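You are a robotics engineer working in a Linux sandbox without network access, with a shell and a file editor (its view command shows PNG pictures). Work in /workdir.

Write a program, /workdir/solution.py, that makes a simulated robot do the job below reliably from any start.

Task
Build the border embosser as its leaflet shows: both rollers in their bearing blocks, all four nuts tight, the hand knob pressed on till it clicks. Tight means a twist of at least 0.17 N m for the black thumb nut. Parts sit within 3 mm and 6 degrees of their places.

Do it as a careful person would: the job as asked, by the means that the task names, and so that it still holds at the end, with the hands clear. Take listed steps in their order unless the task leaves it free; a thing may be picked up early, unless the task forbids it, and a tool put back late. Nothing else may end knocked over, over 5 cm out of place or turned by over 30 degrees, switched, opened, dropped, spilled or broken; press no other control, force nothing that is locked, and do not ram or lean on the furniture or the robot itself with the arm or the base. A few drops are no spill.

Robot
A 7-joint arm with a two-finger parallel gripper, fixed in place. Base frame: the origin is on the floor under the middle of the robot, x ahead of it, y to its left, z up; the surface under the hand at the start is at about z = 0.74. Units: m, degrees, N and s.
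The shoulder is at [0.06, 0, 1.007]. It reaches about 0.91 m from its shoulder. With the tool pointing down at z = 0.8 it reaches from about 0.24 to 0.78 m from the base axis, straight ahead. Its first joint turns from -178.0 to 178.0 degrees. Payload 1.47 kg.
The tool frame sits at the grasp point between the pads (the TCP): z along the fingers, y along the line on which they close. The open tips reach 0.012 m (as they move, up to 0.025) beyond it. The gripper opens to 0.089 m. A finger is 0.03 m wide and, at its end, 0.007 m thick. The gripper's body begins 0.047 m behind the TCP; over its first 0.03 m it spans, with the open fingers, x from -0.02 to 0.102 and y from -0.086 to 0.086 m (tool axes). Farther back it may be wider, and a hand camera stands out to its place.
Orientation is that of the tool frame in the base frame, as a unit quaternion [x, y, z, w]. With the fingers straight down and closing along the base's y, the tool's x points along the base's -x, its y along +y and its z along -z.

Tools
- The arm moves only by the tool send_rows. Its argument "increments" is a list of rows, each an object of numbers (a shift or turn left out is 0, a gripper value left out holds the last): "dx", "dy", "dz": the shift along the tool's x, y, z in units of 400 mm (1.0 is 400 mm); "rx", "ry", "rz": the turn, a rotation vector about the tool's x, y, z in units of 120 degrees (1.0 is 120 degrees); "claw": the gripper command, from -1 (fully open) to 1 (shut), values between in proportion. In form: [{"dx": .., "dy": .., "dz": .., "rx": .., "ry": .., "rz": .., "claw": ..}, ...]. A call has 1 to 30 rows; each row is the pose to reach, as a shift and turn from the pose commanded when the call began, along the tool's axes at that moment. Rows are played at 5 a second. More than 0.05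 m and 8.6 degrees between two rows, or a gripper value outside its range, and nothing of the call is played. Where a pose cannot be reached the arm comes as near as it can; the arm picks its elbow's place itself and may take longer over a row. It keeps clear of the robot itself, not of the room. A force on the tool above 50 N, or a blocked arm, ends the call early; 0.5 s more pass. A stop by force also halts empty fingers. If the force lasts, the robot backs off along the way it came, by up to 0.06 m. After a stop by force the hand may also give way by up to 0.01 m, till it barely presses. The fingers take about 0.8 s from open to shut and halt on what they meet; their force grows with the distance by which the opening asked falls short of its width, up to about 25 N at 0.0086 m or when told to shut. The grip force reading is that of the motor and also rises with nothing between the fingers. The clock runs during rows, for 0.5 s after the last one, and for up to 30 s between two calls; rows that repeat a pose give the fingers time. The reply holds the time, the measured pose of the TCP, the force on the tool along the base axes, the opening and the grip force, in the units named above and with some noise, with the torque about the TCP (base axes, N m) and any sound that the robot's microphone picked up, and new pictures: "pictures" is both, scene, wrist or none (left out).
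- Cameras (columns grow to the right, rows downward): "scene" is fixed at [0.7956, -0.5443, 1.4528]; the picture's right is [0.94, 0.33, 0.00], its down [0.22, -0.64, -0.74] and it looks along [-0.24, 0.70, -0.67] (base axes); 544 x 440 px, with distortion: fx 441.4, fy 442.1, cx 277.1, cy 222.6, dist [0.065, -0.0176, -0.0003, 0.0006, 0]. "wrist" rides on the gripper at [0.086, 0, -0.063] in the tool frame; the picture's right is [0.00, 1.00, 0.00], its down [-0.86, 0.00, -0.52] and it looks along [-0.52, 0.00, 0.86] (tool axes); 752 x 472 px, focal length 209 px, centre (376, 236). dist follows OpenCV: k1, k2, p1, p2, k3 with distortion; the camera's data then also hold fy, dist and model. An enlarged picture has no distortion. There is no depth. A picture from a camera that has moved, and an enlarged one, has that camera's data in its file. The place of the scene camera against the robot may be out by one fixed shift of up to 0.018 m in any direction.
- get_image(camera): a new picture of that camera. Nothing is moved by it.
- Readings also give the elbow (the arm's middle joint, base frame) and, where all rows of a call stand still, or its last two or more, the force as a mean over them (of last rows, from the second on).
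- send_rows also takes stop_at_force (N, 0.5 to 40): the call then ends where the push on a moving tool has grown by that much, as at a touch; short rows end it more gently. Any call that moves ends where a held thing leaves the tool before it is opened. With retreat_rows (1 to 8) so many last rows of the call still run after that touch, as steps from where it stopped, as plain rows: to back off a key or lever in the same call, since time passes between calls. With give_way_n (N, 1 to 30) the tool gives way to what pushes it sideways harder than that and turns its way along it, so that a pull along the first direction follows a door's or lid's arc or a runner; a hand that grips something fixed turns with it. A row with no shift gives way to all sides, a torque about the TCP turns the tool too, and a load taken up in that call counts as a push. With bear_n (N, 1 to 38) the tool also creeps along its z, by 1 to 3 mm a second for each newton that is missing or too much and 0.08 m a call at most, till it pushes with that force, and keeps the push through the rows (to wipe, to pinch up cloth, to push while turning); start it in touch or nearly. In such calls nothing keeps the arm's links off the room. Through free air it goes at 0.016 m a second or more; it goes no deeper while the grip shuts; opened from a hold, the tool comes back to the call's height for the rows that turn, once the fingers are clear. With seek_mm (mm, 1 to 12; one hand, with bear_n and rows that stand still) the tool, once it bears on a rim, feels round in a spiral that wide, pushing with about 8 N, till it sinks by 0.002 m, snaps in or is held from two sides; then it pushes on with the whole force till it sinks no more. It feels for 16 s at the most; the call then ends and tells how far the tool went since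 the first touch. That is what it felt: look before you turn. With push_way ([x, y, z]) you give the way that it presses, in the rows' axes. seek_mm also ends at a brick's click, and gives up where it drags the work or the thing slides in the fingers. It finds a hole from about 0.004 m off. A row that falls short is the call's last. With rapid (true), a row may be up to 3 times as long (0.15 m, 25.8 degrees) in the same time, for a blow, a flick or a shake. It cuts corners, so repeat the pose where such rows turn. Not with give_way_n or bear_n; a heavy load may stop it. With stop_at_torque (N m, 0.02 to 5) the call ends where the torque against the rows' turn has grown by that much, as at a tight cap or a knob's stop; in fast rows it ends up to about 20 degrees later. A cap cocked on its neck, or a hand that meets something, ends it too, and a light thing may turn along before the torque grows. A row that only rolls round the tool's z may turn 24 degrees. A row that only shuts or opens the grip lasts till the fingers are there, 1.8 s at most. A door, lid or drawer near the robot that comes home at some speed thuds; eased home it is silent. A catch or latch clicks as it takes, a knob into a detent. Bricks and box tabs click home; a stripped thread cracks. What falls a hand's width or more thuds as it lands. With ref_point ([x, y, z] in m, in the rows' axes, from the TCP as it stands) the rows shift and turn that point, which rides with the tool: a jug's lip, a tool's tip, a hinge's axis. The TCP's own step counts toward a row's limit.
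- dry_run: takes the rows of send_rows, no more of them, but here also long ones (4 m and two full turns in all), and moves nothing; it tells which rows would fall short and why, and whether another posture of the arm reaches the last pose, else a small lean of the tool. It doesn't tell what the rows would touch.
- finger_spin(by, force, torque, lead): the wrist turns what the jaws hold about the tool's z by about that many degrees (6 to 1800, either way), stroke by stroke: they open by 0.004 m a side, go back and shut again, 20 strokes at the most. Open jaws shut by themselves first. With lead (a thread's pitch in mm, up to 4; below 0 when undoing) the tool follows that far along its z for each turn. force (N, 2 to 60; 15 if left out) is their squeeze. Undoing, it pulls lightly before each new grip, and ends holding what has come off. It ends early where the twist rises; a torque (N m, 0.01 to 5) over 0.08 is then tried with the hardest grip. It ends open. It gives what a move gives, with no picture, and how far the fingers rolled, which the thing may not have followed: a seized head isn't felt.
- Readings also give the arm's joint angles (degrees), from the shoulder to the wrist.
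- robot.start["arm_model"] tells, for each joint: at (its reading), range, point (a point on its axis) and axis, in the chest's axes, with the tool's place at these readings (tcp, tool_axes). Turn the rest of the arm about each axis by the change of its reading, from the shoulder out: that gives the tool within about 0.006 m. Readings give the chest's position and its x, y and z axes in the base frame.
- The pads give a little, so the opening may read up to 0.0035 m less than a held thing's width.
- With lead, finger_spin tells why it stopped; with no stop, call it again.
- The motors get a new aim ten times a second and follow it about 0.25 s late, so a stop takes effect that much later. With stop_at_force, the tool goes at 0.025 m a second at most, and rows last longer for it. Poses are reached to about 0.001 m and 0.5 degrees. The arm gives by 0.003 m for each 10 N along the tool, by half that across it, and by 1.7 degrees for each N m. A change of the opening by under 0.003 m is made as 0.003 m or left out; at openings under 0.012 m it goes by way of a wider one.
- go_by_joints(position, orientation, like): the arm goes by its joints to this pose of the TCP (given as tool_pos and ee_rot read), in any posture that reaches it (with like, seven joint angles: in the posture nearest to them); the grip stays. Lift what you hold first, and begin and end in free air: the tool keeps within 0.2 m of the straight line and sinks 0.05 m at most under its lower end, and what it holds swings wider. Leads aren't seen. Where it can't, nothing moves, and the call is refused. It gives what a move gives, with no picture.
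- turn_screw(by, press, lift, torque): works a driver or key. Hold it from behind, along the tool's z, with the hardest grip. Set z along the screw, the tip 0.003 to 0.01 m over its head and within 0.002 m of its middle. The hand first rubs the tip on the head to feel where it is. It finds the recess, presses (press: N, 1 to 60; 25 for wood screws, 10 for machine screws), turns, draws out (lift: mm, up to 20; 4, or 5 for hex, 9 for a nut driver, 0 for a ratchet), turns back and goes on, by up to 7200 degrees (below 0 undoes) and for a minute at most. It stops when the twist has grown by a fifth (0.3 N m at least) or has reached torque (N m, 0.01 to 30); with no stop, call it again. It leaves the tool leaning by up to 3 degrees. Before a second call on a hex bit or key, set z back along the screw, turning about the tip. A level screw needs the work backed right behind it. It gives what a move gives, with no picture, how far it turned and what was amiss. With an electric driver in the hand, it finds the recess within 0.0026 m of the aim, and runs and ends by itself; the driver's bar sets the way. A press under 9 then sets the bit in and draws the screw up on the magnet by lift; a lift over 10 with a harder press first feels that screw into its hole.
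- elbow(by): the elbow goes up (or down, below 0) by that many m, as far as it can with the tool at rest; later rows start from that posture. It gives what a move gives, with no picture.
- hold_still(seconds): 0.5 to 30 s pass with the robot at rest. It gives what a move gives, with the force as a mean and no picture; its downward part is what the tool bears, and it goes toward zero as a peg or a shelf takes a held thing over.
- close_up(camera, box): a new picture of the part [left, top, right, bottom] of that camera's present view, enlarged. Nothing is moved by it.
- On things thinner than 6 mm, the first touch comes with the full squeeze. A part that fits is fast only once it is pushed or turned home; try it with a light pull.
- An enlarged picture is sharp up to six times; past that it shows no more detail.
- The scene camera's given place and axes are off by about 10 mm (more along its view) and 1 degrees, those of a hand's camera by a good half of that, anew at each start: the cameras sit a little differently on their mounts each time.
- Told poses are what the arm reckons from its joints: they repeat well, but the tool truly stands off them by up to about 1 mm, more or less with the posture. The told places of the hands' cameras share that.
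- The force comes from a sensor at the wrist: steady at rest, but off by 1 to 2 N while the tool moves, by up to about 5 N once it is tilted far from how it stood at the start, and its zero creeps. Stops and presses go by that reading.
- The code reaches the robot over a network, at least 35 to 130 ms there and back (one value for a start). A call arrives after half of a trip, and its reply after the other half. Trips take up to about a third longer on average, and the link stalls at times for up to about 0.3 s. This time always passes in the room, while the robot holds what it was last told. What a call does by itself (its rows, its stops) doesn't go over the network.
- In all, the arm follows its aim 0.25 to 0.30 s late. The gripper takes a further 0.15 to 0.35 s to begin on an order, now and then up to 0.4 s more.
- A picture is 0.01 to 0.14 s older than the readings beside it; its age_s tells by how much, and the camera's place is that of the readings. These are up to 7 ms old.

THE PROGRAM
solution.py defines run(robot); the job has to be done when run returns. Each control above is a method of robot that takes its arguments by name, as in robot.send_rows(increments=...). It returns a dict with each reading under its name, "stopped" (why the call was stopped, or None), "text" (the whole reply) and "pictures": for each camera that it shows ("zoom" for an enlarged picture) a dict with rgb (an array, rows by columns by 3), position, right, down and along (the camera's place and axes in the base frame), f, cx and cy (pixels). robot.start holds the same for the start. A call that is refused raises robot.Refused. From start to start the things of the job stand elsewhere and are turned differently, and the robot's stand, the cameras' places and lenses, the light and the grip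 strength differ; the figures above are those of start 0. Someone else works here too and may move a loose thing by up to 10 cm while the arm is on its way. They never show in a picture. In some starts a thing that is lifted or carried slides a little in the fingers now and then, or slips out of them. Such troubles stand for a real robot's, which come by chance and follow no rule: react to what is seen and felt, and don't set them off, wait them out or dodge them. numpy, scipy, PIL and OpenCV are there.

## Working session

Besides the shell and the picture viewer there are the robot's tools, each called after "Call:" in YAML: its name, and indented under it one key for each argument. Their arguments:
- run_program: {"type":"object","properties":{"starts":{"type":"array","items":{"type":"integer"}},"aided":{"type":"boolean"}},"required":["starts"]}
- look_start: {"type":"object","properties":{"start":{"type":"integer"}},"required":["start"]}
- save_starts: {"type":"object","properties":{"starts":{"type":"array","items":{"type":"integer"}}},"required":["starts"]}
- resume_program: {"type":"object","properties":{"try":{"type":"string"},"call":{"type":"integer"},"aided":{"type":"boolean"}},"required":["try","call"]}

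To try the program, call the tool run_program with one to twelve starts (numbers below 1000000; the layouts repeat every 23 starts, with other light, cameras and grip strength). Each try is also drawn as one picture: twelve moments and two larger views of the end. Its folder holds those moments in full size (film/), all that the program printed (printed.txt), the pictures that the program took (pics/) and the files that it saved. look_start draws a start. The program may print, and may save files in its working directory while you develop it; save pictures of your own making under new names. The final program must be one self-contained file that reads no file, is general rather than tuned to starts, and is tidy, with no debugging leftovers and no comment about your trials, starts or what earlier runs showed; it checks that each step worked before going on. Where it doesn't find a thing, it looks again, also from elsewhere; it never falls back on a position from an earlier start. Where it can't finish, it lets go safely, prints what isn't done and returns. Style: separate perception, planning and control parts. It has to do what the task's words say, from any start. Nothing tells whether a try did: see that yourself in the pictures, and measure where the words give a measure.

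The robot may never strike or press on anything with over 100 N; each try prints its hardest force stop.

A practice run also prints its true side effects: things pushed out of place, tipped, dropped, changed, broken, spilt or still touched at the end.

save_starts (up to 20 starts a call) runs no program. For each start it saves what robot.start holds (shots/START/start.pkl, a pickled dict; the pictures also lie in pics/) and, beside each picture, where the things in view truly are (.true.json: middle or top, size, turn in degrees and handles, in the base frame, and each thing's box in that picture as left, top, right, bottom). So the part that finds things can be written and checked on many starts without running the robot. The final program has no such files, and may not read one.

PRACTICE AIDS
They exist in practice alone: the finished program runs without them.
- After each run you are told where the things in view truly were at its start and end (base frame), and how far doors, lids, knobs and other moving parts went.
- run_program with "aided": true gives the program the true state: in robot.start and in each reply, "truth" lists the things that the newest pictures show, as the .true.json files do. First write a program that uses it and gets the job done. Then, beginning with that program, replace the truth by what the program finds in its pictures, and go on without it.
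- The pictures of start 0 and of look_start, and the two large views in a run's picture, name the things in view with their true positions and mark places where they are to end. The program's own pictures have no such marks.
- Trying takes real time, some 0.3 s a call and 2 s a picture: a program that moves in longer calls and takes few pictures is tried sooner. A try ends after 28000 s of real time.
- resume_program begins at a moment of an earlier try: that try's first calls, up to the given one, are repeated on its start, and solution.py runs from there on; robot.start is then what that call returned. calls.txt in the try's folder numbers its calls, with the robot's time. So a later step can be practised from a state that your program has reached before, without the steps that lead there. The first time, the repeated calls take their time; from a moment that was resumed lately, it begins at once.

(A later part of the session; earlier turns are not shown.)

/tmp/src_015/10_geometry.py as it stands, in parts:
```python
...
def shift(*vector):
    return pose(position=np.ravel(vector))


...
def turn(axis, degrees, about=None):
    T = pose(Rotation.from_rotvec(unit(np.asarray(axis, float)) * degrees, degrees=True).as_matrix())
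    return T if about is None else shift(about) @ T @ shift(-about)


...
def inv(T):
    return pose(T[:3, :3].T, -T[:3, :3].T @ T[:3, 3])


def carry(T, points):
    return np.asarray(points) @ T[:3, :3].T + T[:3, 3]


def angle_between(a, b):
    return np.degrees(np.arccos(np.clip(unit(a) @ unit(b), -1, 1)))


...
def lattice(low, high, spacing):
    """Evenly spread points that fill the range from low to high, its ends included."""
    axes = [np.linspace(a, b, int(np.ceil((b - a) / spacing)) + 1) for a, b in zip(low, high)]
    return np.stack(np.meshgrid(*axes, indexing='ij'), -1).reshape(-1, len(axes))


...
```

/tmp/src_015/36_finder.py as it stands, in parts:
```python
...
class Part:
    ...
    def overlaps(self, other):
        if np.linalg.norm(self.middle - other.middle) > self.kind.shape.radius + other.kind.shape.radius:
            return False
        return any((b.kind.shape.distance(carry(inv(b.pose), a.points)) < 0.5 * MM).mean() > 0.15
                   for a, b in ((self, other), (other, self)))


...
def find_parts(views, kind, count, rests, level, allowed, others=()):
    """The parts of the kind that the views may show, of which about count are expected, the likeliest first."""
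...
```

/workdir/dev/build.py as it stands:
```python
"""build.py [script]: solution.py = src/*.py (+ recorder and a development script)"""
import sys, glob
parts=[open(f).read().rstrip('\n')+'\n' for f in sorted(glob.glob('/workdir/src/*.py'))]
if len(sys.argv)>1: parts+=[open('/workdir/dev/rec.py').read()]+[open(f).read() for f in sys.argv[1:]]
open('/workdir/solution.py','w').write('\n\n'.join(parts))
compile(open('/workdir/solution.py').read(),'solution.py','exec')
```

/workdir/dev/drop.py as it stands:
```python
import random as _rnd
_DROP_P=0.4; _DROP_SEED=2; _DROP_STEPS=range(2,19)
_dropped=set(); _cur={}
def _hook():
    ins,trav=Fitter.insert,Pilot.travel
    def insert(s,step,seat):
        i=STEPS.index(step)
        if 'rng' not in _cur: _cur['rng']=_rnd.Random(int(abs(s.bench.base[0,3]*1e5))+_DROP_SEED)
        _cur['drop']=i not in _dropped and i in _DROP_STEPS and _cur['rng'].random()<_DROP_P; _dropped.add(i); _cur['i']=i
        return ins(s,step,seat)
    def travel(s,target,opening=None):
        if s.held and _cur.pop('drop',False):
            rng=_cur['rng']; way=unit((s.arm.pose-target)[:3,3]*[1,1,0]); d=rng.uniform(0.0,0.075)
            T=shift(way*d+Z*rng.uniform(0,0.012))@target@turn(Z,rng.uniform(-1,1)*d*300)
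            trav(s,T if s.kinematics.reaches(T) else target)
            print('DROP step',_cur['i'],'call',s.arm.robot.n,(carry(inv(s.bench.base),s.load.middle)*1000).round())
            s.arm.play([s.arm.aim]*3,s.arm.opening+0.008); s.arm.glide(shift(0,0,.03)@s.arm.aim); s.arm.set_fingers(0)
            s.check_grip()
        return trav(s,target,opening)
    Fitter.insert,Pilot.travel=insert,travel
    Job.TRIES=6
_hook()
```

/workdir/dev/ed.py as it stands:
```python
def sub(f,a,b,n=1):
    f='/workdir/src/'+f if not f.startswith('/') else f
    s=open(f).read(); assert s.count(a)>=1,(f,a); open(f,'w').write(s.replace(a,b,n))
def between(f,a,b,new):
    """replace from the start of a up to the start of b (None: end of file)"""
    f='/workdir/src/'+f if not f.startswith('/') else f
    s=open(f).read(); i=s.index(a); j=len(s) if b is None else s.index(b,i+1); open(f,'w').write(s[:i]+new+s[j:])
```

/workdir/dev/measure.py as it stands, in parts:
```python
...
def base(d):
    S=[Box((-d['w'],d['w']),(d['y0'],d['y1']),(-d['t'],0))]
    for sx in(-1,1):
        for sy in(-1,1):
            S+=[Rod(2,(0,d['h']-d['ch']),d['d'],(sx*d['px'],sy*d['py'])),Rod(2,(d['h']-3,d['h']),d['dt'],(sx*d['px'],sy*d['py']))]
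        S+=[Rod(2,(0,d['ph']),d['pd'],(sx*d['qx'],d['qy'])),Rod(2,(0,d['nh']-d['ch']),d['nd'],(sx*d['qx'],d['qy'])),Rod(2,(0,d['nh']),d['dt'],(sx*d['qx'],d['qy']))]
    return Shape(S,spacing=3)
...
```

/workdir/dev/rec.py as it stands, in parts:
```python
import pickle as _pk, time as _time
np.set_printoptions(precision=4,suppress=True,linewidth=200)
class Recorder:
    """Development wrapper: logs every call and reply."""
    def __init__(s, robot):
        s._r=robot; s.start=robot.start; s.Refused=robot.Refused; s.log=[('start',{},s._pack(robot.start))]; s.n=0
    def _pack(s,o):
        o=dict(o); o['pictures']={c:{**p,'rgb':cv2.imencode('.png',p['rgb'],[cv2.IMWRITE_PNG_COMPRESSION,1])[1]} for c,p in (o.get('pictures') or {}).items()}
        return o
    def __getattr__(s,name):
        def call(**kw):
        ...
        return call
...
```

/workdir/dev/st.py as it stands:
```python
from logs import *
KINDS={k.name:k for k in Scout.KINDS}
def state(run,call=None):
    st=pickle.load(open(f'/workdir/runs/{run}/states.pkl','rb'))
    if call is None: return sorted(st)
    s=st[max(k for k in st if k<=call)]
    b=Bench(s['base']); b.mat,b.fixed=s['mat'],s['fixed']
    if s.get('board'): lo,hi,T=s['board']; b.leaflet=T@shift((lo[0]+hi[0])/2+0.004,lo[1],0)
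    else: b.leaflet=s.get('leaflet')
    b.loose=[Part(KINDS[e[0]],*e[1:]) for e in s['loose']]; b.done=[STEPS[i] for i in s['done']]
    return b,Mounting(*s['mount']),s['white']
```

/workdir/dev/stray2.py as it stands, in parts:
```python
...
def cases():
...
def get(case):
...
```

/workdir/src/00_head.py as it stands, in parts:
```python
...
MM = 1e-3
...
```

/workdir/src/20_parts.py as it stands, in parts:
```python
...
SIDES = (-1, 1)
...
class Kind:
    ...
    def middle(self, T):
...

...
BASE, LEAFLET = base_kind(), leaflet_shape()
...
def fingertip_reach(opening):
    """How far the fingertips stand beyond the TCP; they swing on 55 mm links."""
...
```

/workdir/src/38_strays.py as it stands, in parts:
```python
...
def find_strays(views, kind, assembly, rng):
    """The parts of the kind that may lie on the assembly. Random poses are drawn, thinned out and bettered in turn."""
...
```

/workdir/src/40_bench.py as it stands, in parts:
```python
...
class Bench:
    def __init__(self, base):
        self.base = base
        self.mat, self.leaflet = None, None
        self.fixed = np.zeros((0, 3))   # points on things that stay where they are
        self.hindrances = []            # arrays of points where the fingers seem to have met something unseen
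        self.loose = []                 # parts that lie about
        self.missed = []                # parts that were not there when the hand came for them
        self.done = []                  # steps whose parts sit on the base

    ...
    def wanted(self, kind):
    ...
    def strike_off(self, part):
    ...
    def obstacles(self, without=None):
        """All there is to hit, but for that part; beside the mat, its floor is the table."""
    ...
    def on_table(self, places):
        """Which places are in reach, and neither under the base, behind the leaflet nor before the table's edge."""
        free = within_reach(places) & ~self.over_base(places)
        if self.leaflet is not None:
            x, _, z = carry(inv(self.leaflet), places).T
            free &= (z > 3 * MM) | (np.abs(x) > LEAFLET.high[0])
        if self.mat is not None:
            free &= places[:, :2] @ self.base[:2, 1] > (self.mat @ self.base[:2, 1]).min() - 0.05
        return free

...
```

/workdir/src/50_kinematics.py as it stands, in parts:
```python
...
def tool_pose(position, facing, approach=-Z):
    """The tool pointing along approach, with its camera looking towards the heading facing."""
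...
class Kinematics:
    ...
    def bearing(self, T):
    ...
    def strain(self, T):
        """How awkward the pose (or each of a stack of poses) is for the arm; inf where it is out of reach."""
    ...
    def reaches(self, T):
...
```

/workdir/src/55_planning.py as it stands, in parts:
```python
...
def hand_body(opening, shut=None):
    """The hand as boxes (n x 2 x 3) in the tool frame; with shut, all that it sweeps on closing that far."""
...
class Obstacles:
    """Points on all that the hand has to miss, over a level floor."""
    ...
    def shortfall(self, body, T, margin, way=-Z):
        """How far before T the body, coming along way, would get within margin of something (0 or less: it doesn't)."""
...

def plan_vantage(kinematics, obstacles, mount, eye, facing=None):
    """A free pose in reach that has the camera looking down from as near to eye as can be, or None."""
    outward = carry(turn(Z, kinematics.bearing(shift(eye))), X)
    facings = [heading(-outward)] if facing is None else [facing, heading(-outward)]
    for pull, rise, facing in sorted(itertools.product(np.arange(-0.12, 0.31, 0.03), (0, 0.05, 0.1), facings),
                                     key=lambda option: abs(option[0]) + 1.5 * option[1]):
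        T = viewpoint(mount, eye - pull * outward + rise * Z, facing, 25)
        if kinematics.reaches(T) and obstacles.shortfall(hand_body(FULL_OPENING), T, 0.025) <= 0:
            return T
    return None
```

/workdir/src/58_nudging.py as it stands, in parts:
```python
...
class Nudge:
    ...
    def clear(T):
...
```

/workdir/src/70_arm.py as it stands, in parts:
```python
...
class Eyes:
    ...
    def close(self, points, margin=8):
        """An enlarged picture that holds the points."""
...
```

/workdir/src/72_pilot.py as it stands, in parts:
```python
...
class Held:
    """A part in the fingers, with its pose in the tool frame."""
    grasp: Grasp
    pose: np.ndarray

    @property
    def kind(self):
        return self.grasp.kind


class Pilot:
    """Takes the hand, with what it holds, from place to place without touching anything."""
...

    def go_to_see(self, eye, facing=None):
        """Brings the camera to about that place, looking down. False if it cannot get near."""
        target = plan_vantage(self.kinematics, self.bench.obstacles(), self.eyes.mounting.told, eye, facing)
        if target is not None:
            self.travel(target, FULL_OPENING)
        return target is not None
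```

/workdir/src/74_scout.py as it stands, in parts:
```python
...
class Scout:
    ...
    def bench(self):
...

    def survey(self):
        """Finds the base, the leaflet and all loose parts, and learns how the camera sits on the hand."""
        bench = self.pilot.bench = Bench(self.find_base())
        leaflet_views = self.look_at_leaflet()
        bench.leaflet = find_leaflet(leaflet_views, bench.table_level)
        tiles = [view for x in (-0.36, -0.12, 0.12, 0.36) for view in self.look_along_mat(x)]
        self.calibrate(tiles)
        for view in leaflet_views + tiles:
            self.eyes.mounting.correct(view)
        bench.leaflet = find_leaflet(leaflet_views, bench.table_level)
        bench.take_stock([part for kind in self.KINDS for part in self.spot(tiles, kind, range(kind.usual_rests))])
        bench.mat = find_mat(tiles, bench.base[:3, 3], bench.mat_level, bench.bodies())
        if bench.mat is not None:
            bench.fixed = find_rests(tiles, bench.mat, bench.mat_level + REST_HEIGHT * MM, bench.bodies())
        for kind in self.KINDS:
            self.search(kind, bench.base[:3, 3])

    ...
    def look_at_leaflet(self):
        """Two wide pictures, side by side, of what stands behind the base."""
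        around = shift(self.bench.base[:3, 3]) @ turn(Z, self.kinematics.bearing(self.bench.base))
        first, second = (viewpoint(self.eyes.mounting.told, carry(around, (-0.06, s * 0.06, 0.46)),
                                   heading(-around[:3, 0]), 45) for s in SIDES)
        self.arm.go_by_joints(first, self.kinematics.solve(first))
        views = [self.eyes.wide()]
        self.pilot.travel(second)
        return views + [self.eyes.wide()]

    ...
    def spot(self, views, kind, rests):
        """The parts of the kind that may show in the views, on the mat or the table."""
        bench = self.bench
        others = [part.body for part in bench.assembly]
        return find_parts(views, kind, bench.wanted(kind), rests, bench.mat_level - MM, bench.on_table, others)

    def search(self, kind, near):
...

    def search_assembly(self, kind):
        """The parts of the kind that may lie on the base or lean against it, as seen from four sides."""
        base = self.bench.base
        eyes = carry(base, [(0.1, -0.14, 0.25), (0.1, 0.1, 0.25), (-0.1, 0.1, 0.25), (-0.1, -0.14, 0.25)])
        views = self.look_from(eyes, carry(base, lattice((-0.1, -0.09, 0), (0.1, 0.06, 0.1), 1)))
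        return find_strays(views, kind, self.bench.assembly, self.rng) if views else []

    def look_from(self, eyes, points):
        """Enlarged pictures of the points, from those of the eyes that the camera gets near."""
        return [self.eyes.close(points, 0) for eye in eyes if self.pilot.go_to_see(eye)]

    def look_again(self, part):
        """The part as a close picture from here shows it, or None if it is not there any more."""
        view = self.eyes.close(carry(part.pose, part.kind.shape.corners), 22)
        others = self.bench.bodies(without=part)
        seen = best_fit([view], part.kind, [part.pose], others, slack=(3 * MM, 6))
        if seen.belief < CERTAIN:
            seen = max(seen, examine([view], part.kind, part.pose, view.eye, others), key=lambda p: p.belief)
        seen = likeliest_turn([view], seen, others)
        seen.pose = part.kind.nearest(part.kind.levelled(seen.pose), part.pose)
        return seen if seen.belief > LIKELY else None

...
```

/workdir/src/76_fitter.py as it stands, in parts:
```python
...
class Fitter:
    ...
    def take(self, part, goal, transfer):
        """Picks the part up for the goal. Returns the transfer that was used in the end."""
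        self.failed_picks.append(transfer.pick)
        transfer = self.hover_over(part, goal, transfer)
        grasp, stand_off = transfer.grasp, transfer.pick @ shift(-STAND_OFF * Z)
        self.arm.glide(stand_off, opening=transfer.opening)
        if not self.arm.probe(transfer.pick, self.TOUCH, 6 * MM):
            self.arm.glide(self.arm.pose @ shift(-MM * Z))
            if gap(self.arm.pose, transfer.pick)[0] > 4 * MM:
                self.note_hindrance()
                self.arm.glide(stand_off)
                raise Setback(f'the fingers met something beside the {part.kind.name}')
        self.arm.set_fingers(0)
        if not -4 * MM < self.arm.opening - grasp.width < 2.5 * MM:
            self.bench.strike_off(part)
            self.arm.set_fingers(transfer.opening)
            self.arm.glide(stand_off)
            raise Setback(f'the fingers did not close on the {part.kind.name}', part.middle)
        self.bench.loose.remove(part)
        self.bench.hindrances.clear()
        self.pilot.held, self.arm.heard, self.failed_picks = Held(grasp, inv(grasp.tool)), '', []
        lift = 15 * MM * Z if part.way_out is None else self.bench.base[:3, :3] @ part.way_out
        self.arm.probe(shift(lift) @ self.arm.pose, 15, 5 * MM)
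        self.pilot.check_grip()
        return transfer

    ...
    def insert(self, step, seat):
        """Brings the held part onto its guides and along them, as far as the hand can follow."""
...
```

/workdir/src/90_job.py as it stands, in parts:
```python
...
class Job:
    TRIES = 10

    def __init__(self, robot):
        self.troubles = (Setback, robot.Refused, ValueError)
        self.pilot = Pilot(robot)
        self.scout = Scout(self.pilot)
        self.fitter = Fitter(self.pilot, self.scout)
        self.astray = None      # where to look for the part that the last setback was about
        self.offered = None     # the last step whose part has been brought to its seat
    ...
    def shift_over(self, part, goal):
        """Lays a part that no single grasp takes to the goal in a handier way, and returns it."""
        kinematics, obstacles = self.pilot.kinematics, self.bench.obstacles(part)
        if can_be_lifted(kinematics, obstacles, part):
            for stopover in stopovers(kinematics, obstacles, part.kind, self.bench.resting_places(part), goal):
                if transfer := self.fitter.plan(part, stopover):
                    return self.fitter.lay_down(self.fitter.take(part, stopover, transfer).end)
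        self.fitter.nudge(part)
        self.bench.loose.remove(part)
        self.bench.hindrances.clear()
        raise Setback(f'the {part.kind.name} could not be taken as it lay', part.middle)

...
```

View /workdir/view/a.png

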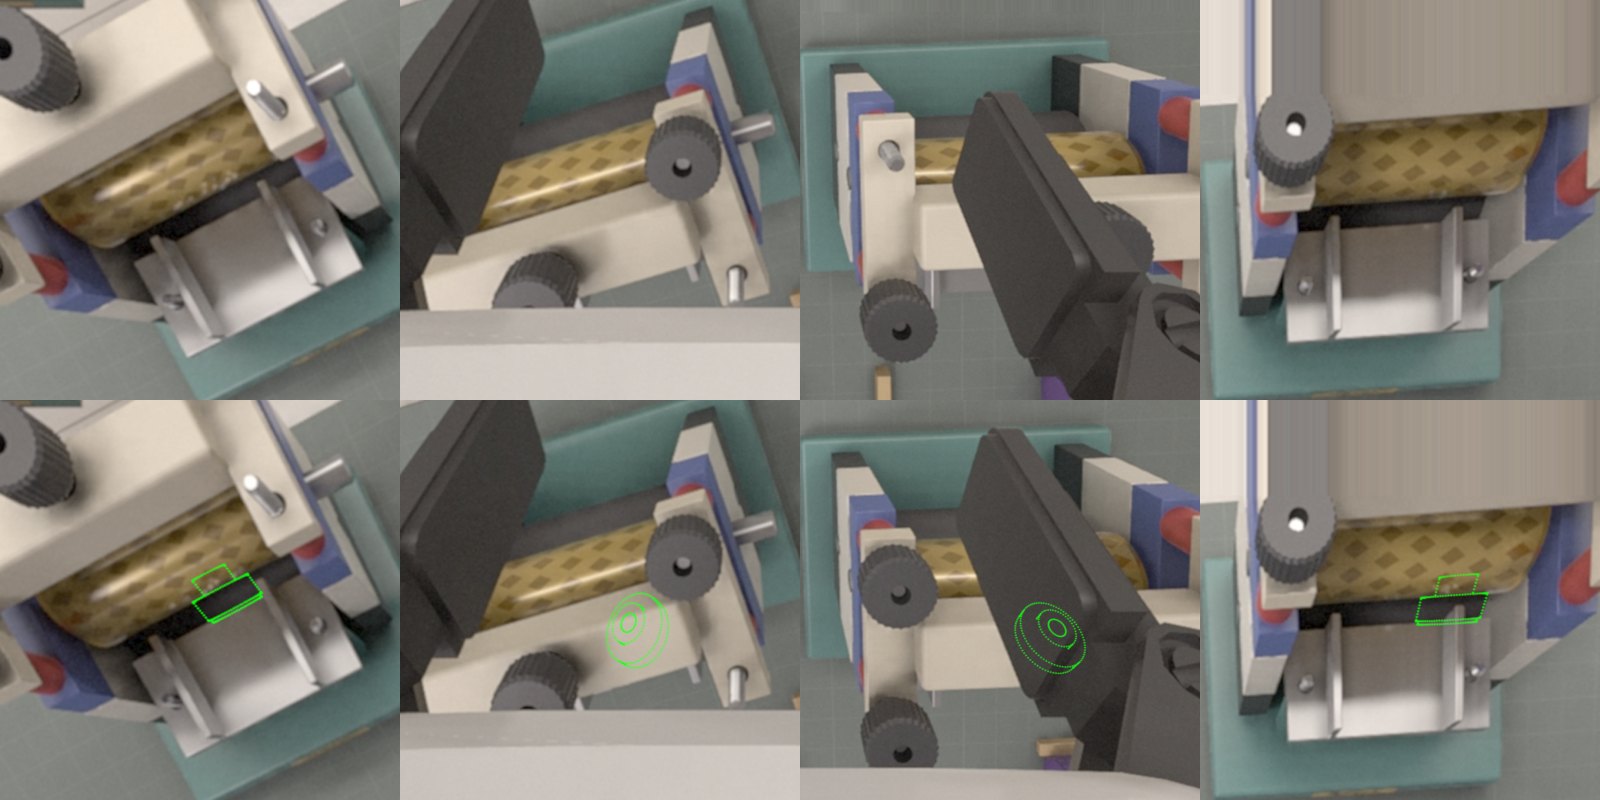

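```bash
cd /workdir && cat > /tmp/e.py <<'E'
import sys; sys.path.insert(0,'/workdir/dev')
from ed import *
sub('55_planning.py','def plan_vantage(kinematics, obstacles, mount, eye, facing=None):','def plan_vantage(kinematics, obstacles, mount, eye, facing, lean):')
sub('55_planning.py','rise * Z, facing, 25)','rise * Z, facing, lean)')
sub('72_pilot.py','def go_to_see(self, eye, facing=None):','def go_to_see(self, eye, facing=None, lean=25):')
sub('72_pilot.py','told, eye, facing)','told, eye, facing, lean)')
between('74_scout.py','    def search_assembly(','    def look_again(','''    def search_assembly(self, kind):
        """The parts of the kind that may lie on the base or lean against it, as seen from four sides."""
        points, views = carry(self.bench.base, lattice((-0.1, -0.09, 0), (0.1, 0.06, 0.13), 1)), []
        for outward, aside, lean in ((-0.09, 0.09, 25), (0.09, 0.06, 5)):
            views += self.look_from(carry(self.around_base, [(outward, s * aside, 0.3) for s in SIDES]), points, lean)
        return find_strays(views, kind, self.bench.assembly, self.rng) if views else []

    def look_from(self, eyes, points, lean=25):
        """Enlarged pictures of the points, from those of the eyes that the camera gets near."""
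        return [self.eyes.close(points, 0) for eye in eyes if self.pilot.go_to_see(eye, lean=lean)]

''')
sub('74_scout.py','''    def survey(self):''','''    @property
    def around_base(self):
        """A level frame at the base, with its x pointing away from the robot."""
        return shift(self.bench.base[:3, 3]) @ turn(Z, self.kinematics.bearing(self.bench.base))

    def survey(self):''')
sub('74_scout.py','''        around = shift(self.bench.base[:3, 3]) @ turn(Z, self.kinematics.bearing(self.bench.base))
''','''        around = self.around_base
''')
sub('74_scout.py','''        return find_parts(views, kind, bench.wanted(kind), rests, bench.mat_level - MM, bench.on_table, others)
''','''        parts = find_parts(views, kind, bench.wanted(kind), rests, bench.mat_level - MM, bench.on_table, others)
        return [part for part in parts if bench.on_table(part.middle[None])[0]]
''')
sub('40_bench.py','.min() - 0.05','.min() - 0.03')
sub('90_job.py','''        self.bench.loose.remove(part)
        self.bench.hindrances.clear()
        raise''','''        self.bench.strike_off(part)
        self.bench.hindrances.clear()
        raise''')
sub('90_job.py','TRIES = 10','TRIES = 12')
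sub('40_bench.py',"# parts that were not there when the hand came for them","# parts that were not there, or not to be had, when the hand came for them")
E
python3 /tmp/e.py; python3 dev/build.py; python3 dev/lint.py; cat dev/core.py; cat > /tmp/b.py <<'E'
import sys; sys.path.insert(0,'/workdir/dev')
from stray2 import *
cs=cases(); b,vs,kind,log=get(cs[28]); K=Kinematics(log[0][2])
out=find_strays(vs,kind,b.assembly,np.random.default_rng(0)); p=max(out,key=lambda p:p.belief); b.loose=[q for q in b.loose if not q.overlaps(p)]+[p]
pickle.dump((b.base,p.pose),open('/tmp/c28.pkl','wb'))
O=b.obstacles(p); print(carry(inv(b.base),p.middle)*1000, BASE.shape.low,BASE.shape.high, carry(inv(b.base),b.leaflet[:3,3]), angle_between(b.leaflet[:3,1],Z))
pts=p.points; top=pts[pts[:,2]>pts[:,2].max()-1.5*MM].mean(0)
import time; t0=time.time(); res=[]
for lean in (0,10,20,30,40,50,60,70):
  for yaw in range(0,360,20):
    ap=carry(turn(Z,yaw)@turn(Y,lean),-Z)
    for facing in range(0,360,20):
      T=tool_pose(top,facing,ap)
      for x in (-13,0,13):
        U=T@shift(-x*MM,0,-fingertip_reach(0))
        if not np.isfinite(K.strain(U)): continue
        U=shift(0,0,Obstacles(pts).shortfall(hand_body(0),U,0))@U
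        if O.shortfall(hand_body(0),U,MM,U[:3,2])<=0: res.append((lean,yaw,facing,x,round(float(K.strain(U))),K.reaches(U),(b.base[:3,:3].T@ap).round(2)))
    if lean==0: break
print(len(res),time.time()-t0)
for r in res[:40]: print(r)
E
python3 /tmp/b.py
```

```text
undefined []
unused ['run']
long []
import glob as _g, os as _o
for _f in sorted(_g.glob('/workdir/src/*.py')):
    exec(compile(open(_f).read(), _f, 'exec'), globals())
np.set_printoptions(precision=4,suppress=True,linewidth=200)
def draw(view, bodies, img=None, scale=1, colour=(0,255,0)):
    img = view.rgb[:,:,::-1].copy() if img is None else img
    if scale!=1: img=cv2.resize(img,None,fx=scale,fy=scale,interpolation=cv2.INTER_CUBIC)
    for shape,T in bodies:
        p,_=shape.contour(carry(inv(T),view.eye)); w=carry(T,p)
        w=w[carry(inv(view.camera),w)[:,2]>0.01]
        for u in view.project(w):
            u=(u+0.5)*scale-0.5
            if np.abs(u).max()<5000: cv2.circle(img,(int(round(u[0]*16)),int(round(u[1]*16))),12,colour,-1,cv2.LINE_AA,4)
    return img
[ 38.9721 -33.1845  55.6142] [-0.0839 -0.082  -0.0143] [0.0839 0.045  0.1041] [ 0.0055  0.1035 -0.0202] 30.01406952315563
385 37.381871461868286
(0, 0, 120, 13, 3, np.True_, array([ 0.,  0., -1.]))
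(0, 0, 140, 13, 3, np.True_, array([ 0.,  0., -1.]))
(0, 0, 160, 13, 2, np.True_, array([ 0.,  0., -1.]))
(0, 0, 180, 13, 1, np.True_, array([ 0.,  0., -1.]))
(0, 0, 300, -13, 4, np.True_, array([ 0.,  0., -1.]))
(0, 0, 320, -13, 8, np.True_, array([ 0.,  0., -1.]))
(0, 0, 340, -13, 15, np.True_, array([ 0.,  0., -1.]))
(10, 20, 160, 13, 7, np.True_, array([-0.07, -0.16, -0.99]))
(10, 20, 340, -13, 20, np.True_, array([-0.07, -0.16, -0.99]))
(10, 100, 180, 13, 6, np.True_, array([ 0.14, -0.1 , -0.98]))
(10, 120, 160, 13, 7, np.True_, array([ 0.17, -0.05, -0.98]))
(10, 120, 180, 13, 6, np.True_, array([ 0.17, -0.05, -0.98]))
(10, 120, 200, 13, 5, np.True_, array([ 0.17, -0.05, -0.98]))
(10, 120, 340, -13, 20, np.True_, array([ 0.17, -0.05, -0.98]))
(10, 140, 140, 13, 8, np.True_, array([ 0.18,  0.01, -0.98]))
(10, 140, 160, 13, 7, np.True_, array([ 0.18,  0.01, -0.98]))
(10, 140, 180, 13, 6, np.True_, array([ 0.18,  0.01, -0.98]))
(10, 140, 200, 13, 5, np.True_, array([ 0.18,  0.01, -0.98]))
(10, 140, 320, -13, 13, np.True_, array([ 0.18,  0.01, -0.98]))
(10, 140, 340, -13, 20, np.True_, array([ 0.18,  0.01, -0.98]))
(10, 160, 140, 13, 8, np.True_, array([ 0.16,  0.07, -0.98]))
(10, 160, 160, 13, 7, np.True_, array([ 0.16,  0.07, -0.98]))
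(10, 160, 180, 13, 6, np.True_, array([ 0.16,  0.07, -0.98]))
(10, 160, 200, 13, 5, np.True_, array([ 0.16,  0.07, -0.98]))
(10, 160, 320, -13, 13, np.True_, array([ 0.16,  0.07, -0.98]))
(10, 160, 340, -13, 20, np.True_, array([ 0.16,  0.07, -0.98]))
(10, 180, 120, 13, 8, np.True_, array([ 0.13,  0.12, -0.98]))
(10, 180, 140, 13, 8, np.True_, array([ 0.13,  0.12, -0.98]))
(10, 180, 160, 13, 7, np.True_, array([ 0.13,  0.12, -0.98]))
(10, 180, 180, 13, 6, np.True_, array([ 0.13,  0.12, -0.98]))
(10, 180, 200, 13, 5, np.True_, array([ 0.13,  0.12, -0.98]))
(10, 180, 300, -13, 9, np.True_, array([ 0.13,  0.12, -0.98]))
(10, 180, 320, -13, 13, np.True_, array([ 0.13,  0.12, -0.98]))
(10, 180, 340, -13, 20, np.True_, array([ 0.13,  0.12, -0.98]))
(10, 200, 120, 13, 8, np.True_, array([ 0.08,  0.16, -0.98]))
(10, 200, 140, 13, 8, np.True_, array([ 0.08,  0.16, -0.98]))
(10, 200, 160, 13, 7, np.True_, array([ 0.08,  0.16, -0.98]))
(10, 200, 180, 13, 6, np.True_, array([ 0.08,  0.16, -0.98]))
(10, 200, 200, 13, 5, np.True_, array([ 0.08,  0.16, -0.98]))
(10, 200, 300, -13, 9, np.True_, array([ 0.08,  0.16, -0.98]))
```

```bash
cd /workdir && cat > dev/stray3.py <<'E'
from stray2 import *
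cs=cases()
TRUE={10:(7,-29,47),11:(-1,-28,47),12:(34,-1,31),17:(10,-42,46),18:(6,-43,47),19:(4,-35,47),20:(43,1,33),22:(-80,4,15),24:(-38,-113,1),25:(-6,-30,45),28:(0,36,7),29:(0,36,7),30:(0,36,7),31:(0,36,7),39:(48,1,66),40:(-27,-9,77)}
part=int(sys.argv[1]); seeds=int(sys.argv[2])
for n in list(TRUE)[part*8:part*8+8]:
    b,vs,kind,log=get(cs[n]); t0=time.time(); r=[]
    for seed in range(seeds):
        out=find_strays(vs,kind,b.assembly,np.random.default_rng(seed))
        d=[np.linalg.norm(carry(inv(b.base),p.middle)*1000-TRUE[n]) for p in out]
        r.append('%.2f/%.2f'%(max([p.belief for p,e in zip(out,d) if e<6],default=0),max([p.belief for p,e in zip(out,d) if e>=6],default=0)))
    print(n,kind.name,TRUE[n],'%.0fs'%((time.time()-t0)/seeds),*r,flush=True)
E
cd dev; export OMP_NUM_THREADS=1; (python3 stray3.py 0 4 > /tmp/s0.txt &  python3 stray3.py 1 4 > /tmp/s1.txt; wait); cat /tmp/s0.txt /tmp/s1.txt
```

```text
10 thumb nut (7, -29, 47) 13s 0.80/0.00 0.80/0.00 0.80/0.00 0.80/0.00
11 thumb nut (-1, -28, 47) 15s 0.82/0.49 0.82/0.52 0.82/0.00 0.82/0.53
12 rubber roller (34, -1, 31) 6s 0.73/0.00 0.73/0.00 0.73/0.00 0.73/0.00
17 thumb nut (10, -42, 46) 8s 0.84/0.00 0.84/0.00 0.84/0.43 0.84/0.00
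18 thumb nut (6, -43, 47) 8s 0.81/0.00 0.81/0.00 0.81/0.00 0.81/0.00
19 thumb nut (4, -35, 47) 9s 0.86/0.00 0.86/0.00 0.86/0.47 0.86/0.39
20 rubber roller (43, 1, 33) 7s 0.70/0.00 0.70/0.00 0.70/0.00 0.70/0.00
22 white bearing block (-80, 4, 15) 9s 0.74/0.48 0.74/0.38 0.74/0.00 0.74/0.37
24 feed plate (-38, -113, 1) 7s 0.72/0.00 0.72/0.49 0.72/0.50 0.72/0.00
25 spacer (-6, -30, 45) 5s 0.76/0.00 0.76/0.00 0.76/0.00 0.76/0.00
28 thumb nut (0, 36, 7) 14s 0.00/0.39 0.80/0.39 0.80/0.40 0.80/0.37
29 thumb nut (0, 36, 7) 13s 0.00/0.40 0.84/0.42 0.84/0.39 0.84/0.41
30 thumb nut (0, 36, 7) 11s 0.83/0.40 0.83/0.40 0.83/0.51 0.83/0.36
31 thumb nut (0, 36, 7) 13s 0.83/0.38 0.82/0.39 0.82/0.39 0.82/0.39
39 gold roller (48, 1, 66) 7s 0.63/0.00 0.63/0.00 0.63/0.00 0.63/0.00
40 bridge (-27, -9, 77) 9s 0.70/0.00 0.70/0.00 0.70/0.00 0.70/0.00
```

```bash
cd /workdir && sed -i 's/default_rng(0)/default_rng(1)/; s/res\[:40\]/res[:25]/' /tmp/b.py && python3 /tmp/b.py
```

```text
[ 0.4377 35.5157  6.8594] [-0.0839 -0.082  -0.0143] [0.0839 0.045  0.1041] [ 0.0055  0.1035 -0.0202] 30.01406952315563
5 50.23792505264282
(20, 60, 180, 0, 24, np.True_, array([ 0.09, -0.33, -0.94]))
(20, 80, 180, -13, 20, np.True_, array([ 0.2 , -0.28, -0.94]))
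(20, 80, 180, 0, 16, np.True_, array([ 0.2 , -0.28, -0.94]))
(30, 100, 180, -13, 22, np.True_, array([ 0.41, -0.29, -0.86]))
(40, 100, 160, -13, 35, np.True_, array([ 0.52, -0.38, -0.76]))
```

```bash
cd /workdir && sed -i 's/_DROP_P=0.4; _DROP_SEED=2/_DROP_P=0.35; _DROP_SEED=3/; s/Job.TRIES=6/Job.TRIES=8/' dev/drop.py && python3 dev/build.py dev/drop.py dev/trace.py && cat dev/brief.sh && df -h /workdir | tail -1
```

```text
#!/bin/bash
# brief.sh RUN: only what is unusual in a trace
python3 - "$@" <<'P'
import sys,re
for run in sys.argv[1:]:
    print('==',run); L=open(f'/workdir/runs/{run}/trace.txt').read().split('\n'); step=''
    for l in L:
        if 'STEP' in l: step=l.split('STEP')[1].split()[0]; continue
        keep=False
        if re.search(r'!!|SEEK|go_round|lay_down|stock|thud|crack|Traceback|Error|survey|seat None|again None',l): keep=True
        m=re.search(r'cost (\d+)',l)
        if m and int(m[1])>55: keep=True
        m=re.search(r"(look_again|seat) \('([\d.]+)', '\[(.*?)\] \[(.*?)\]",l)
        if m:
            p=[abs(float(x)) for x in m[3].split()]; a=[abs(float(x)) for x in m[4].split()]
            if float(m[2])<0.68 or max(a)>3 or (max(p)>3 if m[1]=='look_again' else max(p[:2])>1.2 or (p[2]>1.8 and int(step) not in range(14,18))): keep=True
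        m=re.search(r'in hand \[.*?\] \[(.*?)\] \[(.*?)\] ([\d.]+)',l)
        if m and (float(m[3])<0.68 or max(abs(float(x)) for x in m[2].split())>1.8 or max(abs(float(x)) for x in m[1].split())>2.5): keep=True
        m=re.search(r' base \[(.*?)\] \[(.*?)\] ([\d.]+)',l)
        if m and (float(m[3])<0.6 or max(abs(float(x)) for x in m[1].split())>1.6): keep=True
        if 'stop:' in l and 'changed by as much' not in l and 'rose to the torque' not in l and 'snap' not in l: keep=True
        m=re.search(r'stop:.* F \[(.*?)\]',l)
        if m and max(abs(float(x)) for x in m[1].split())>6: keep=True
        if keep: print('s'+step,re.sub(r'np.float64\((\d+\.\d{0,4})\d*\)',r'\1',re.sub(r' +',' ',l))[:210])
P
/dev/vda        252G  7.7G   74G  10% /
```

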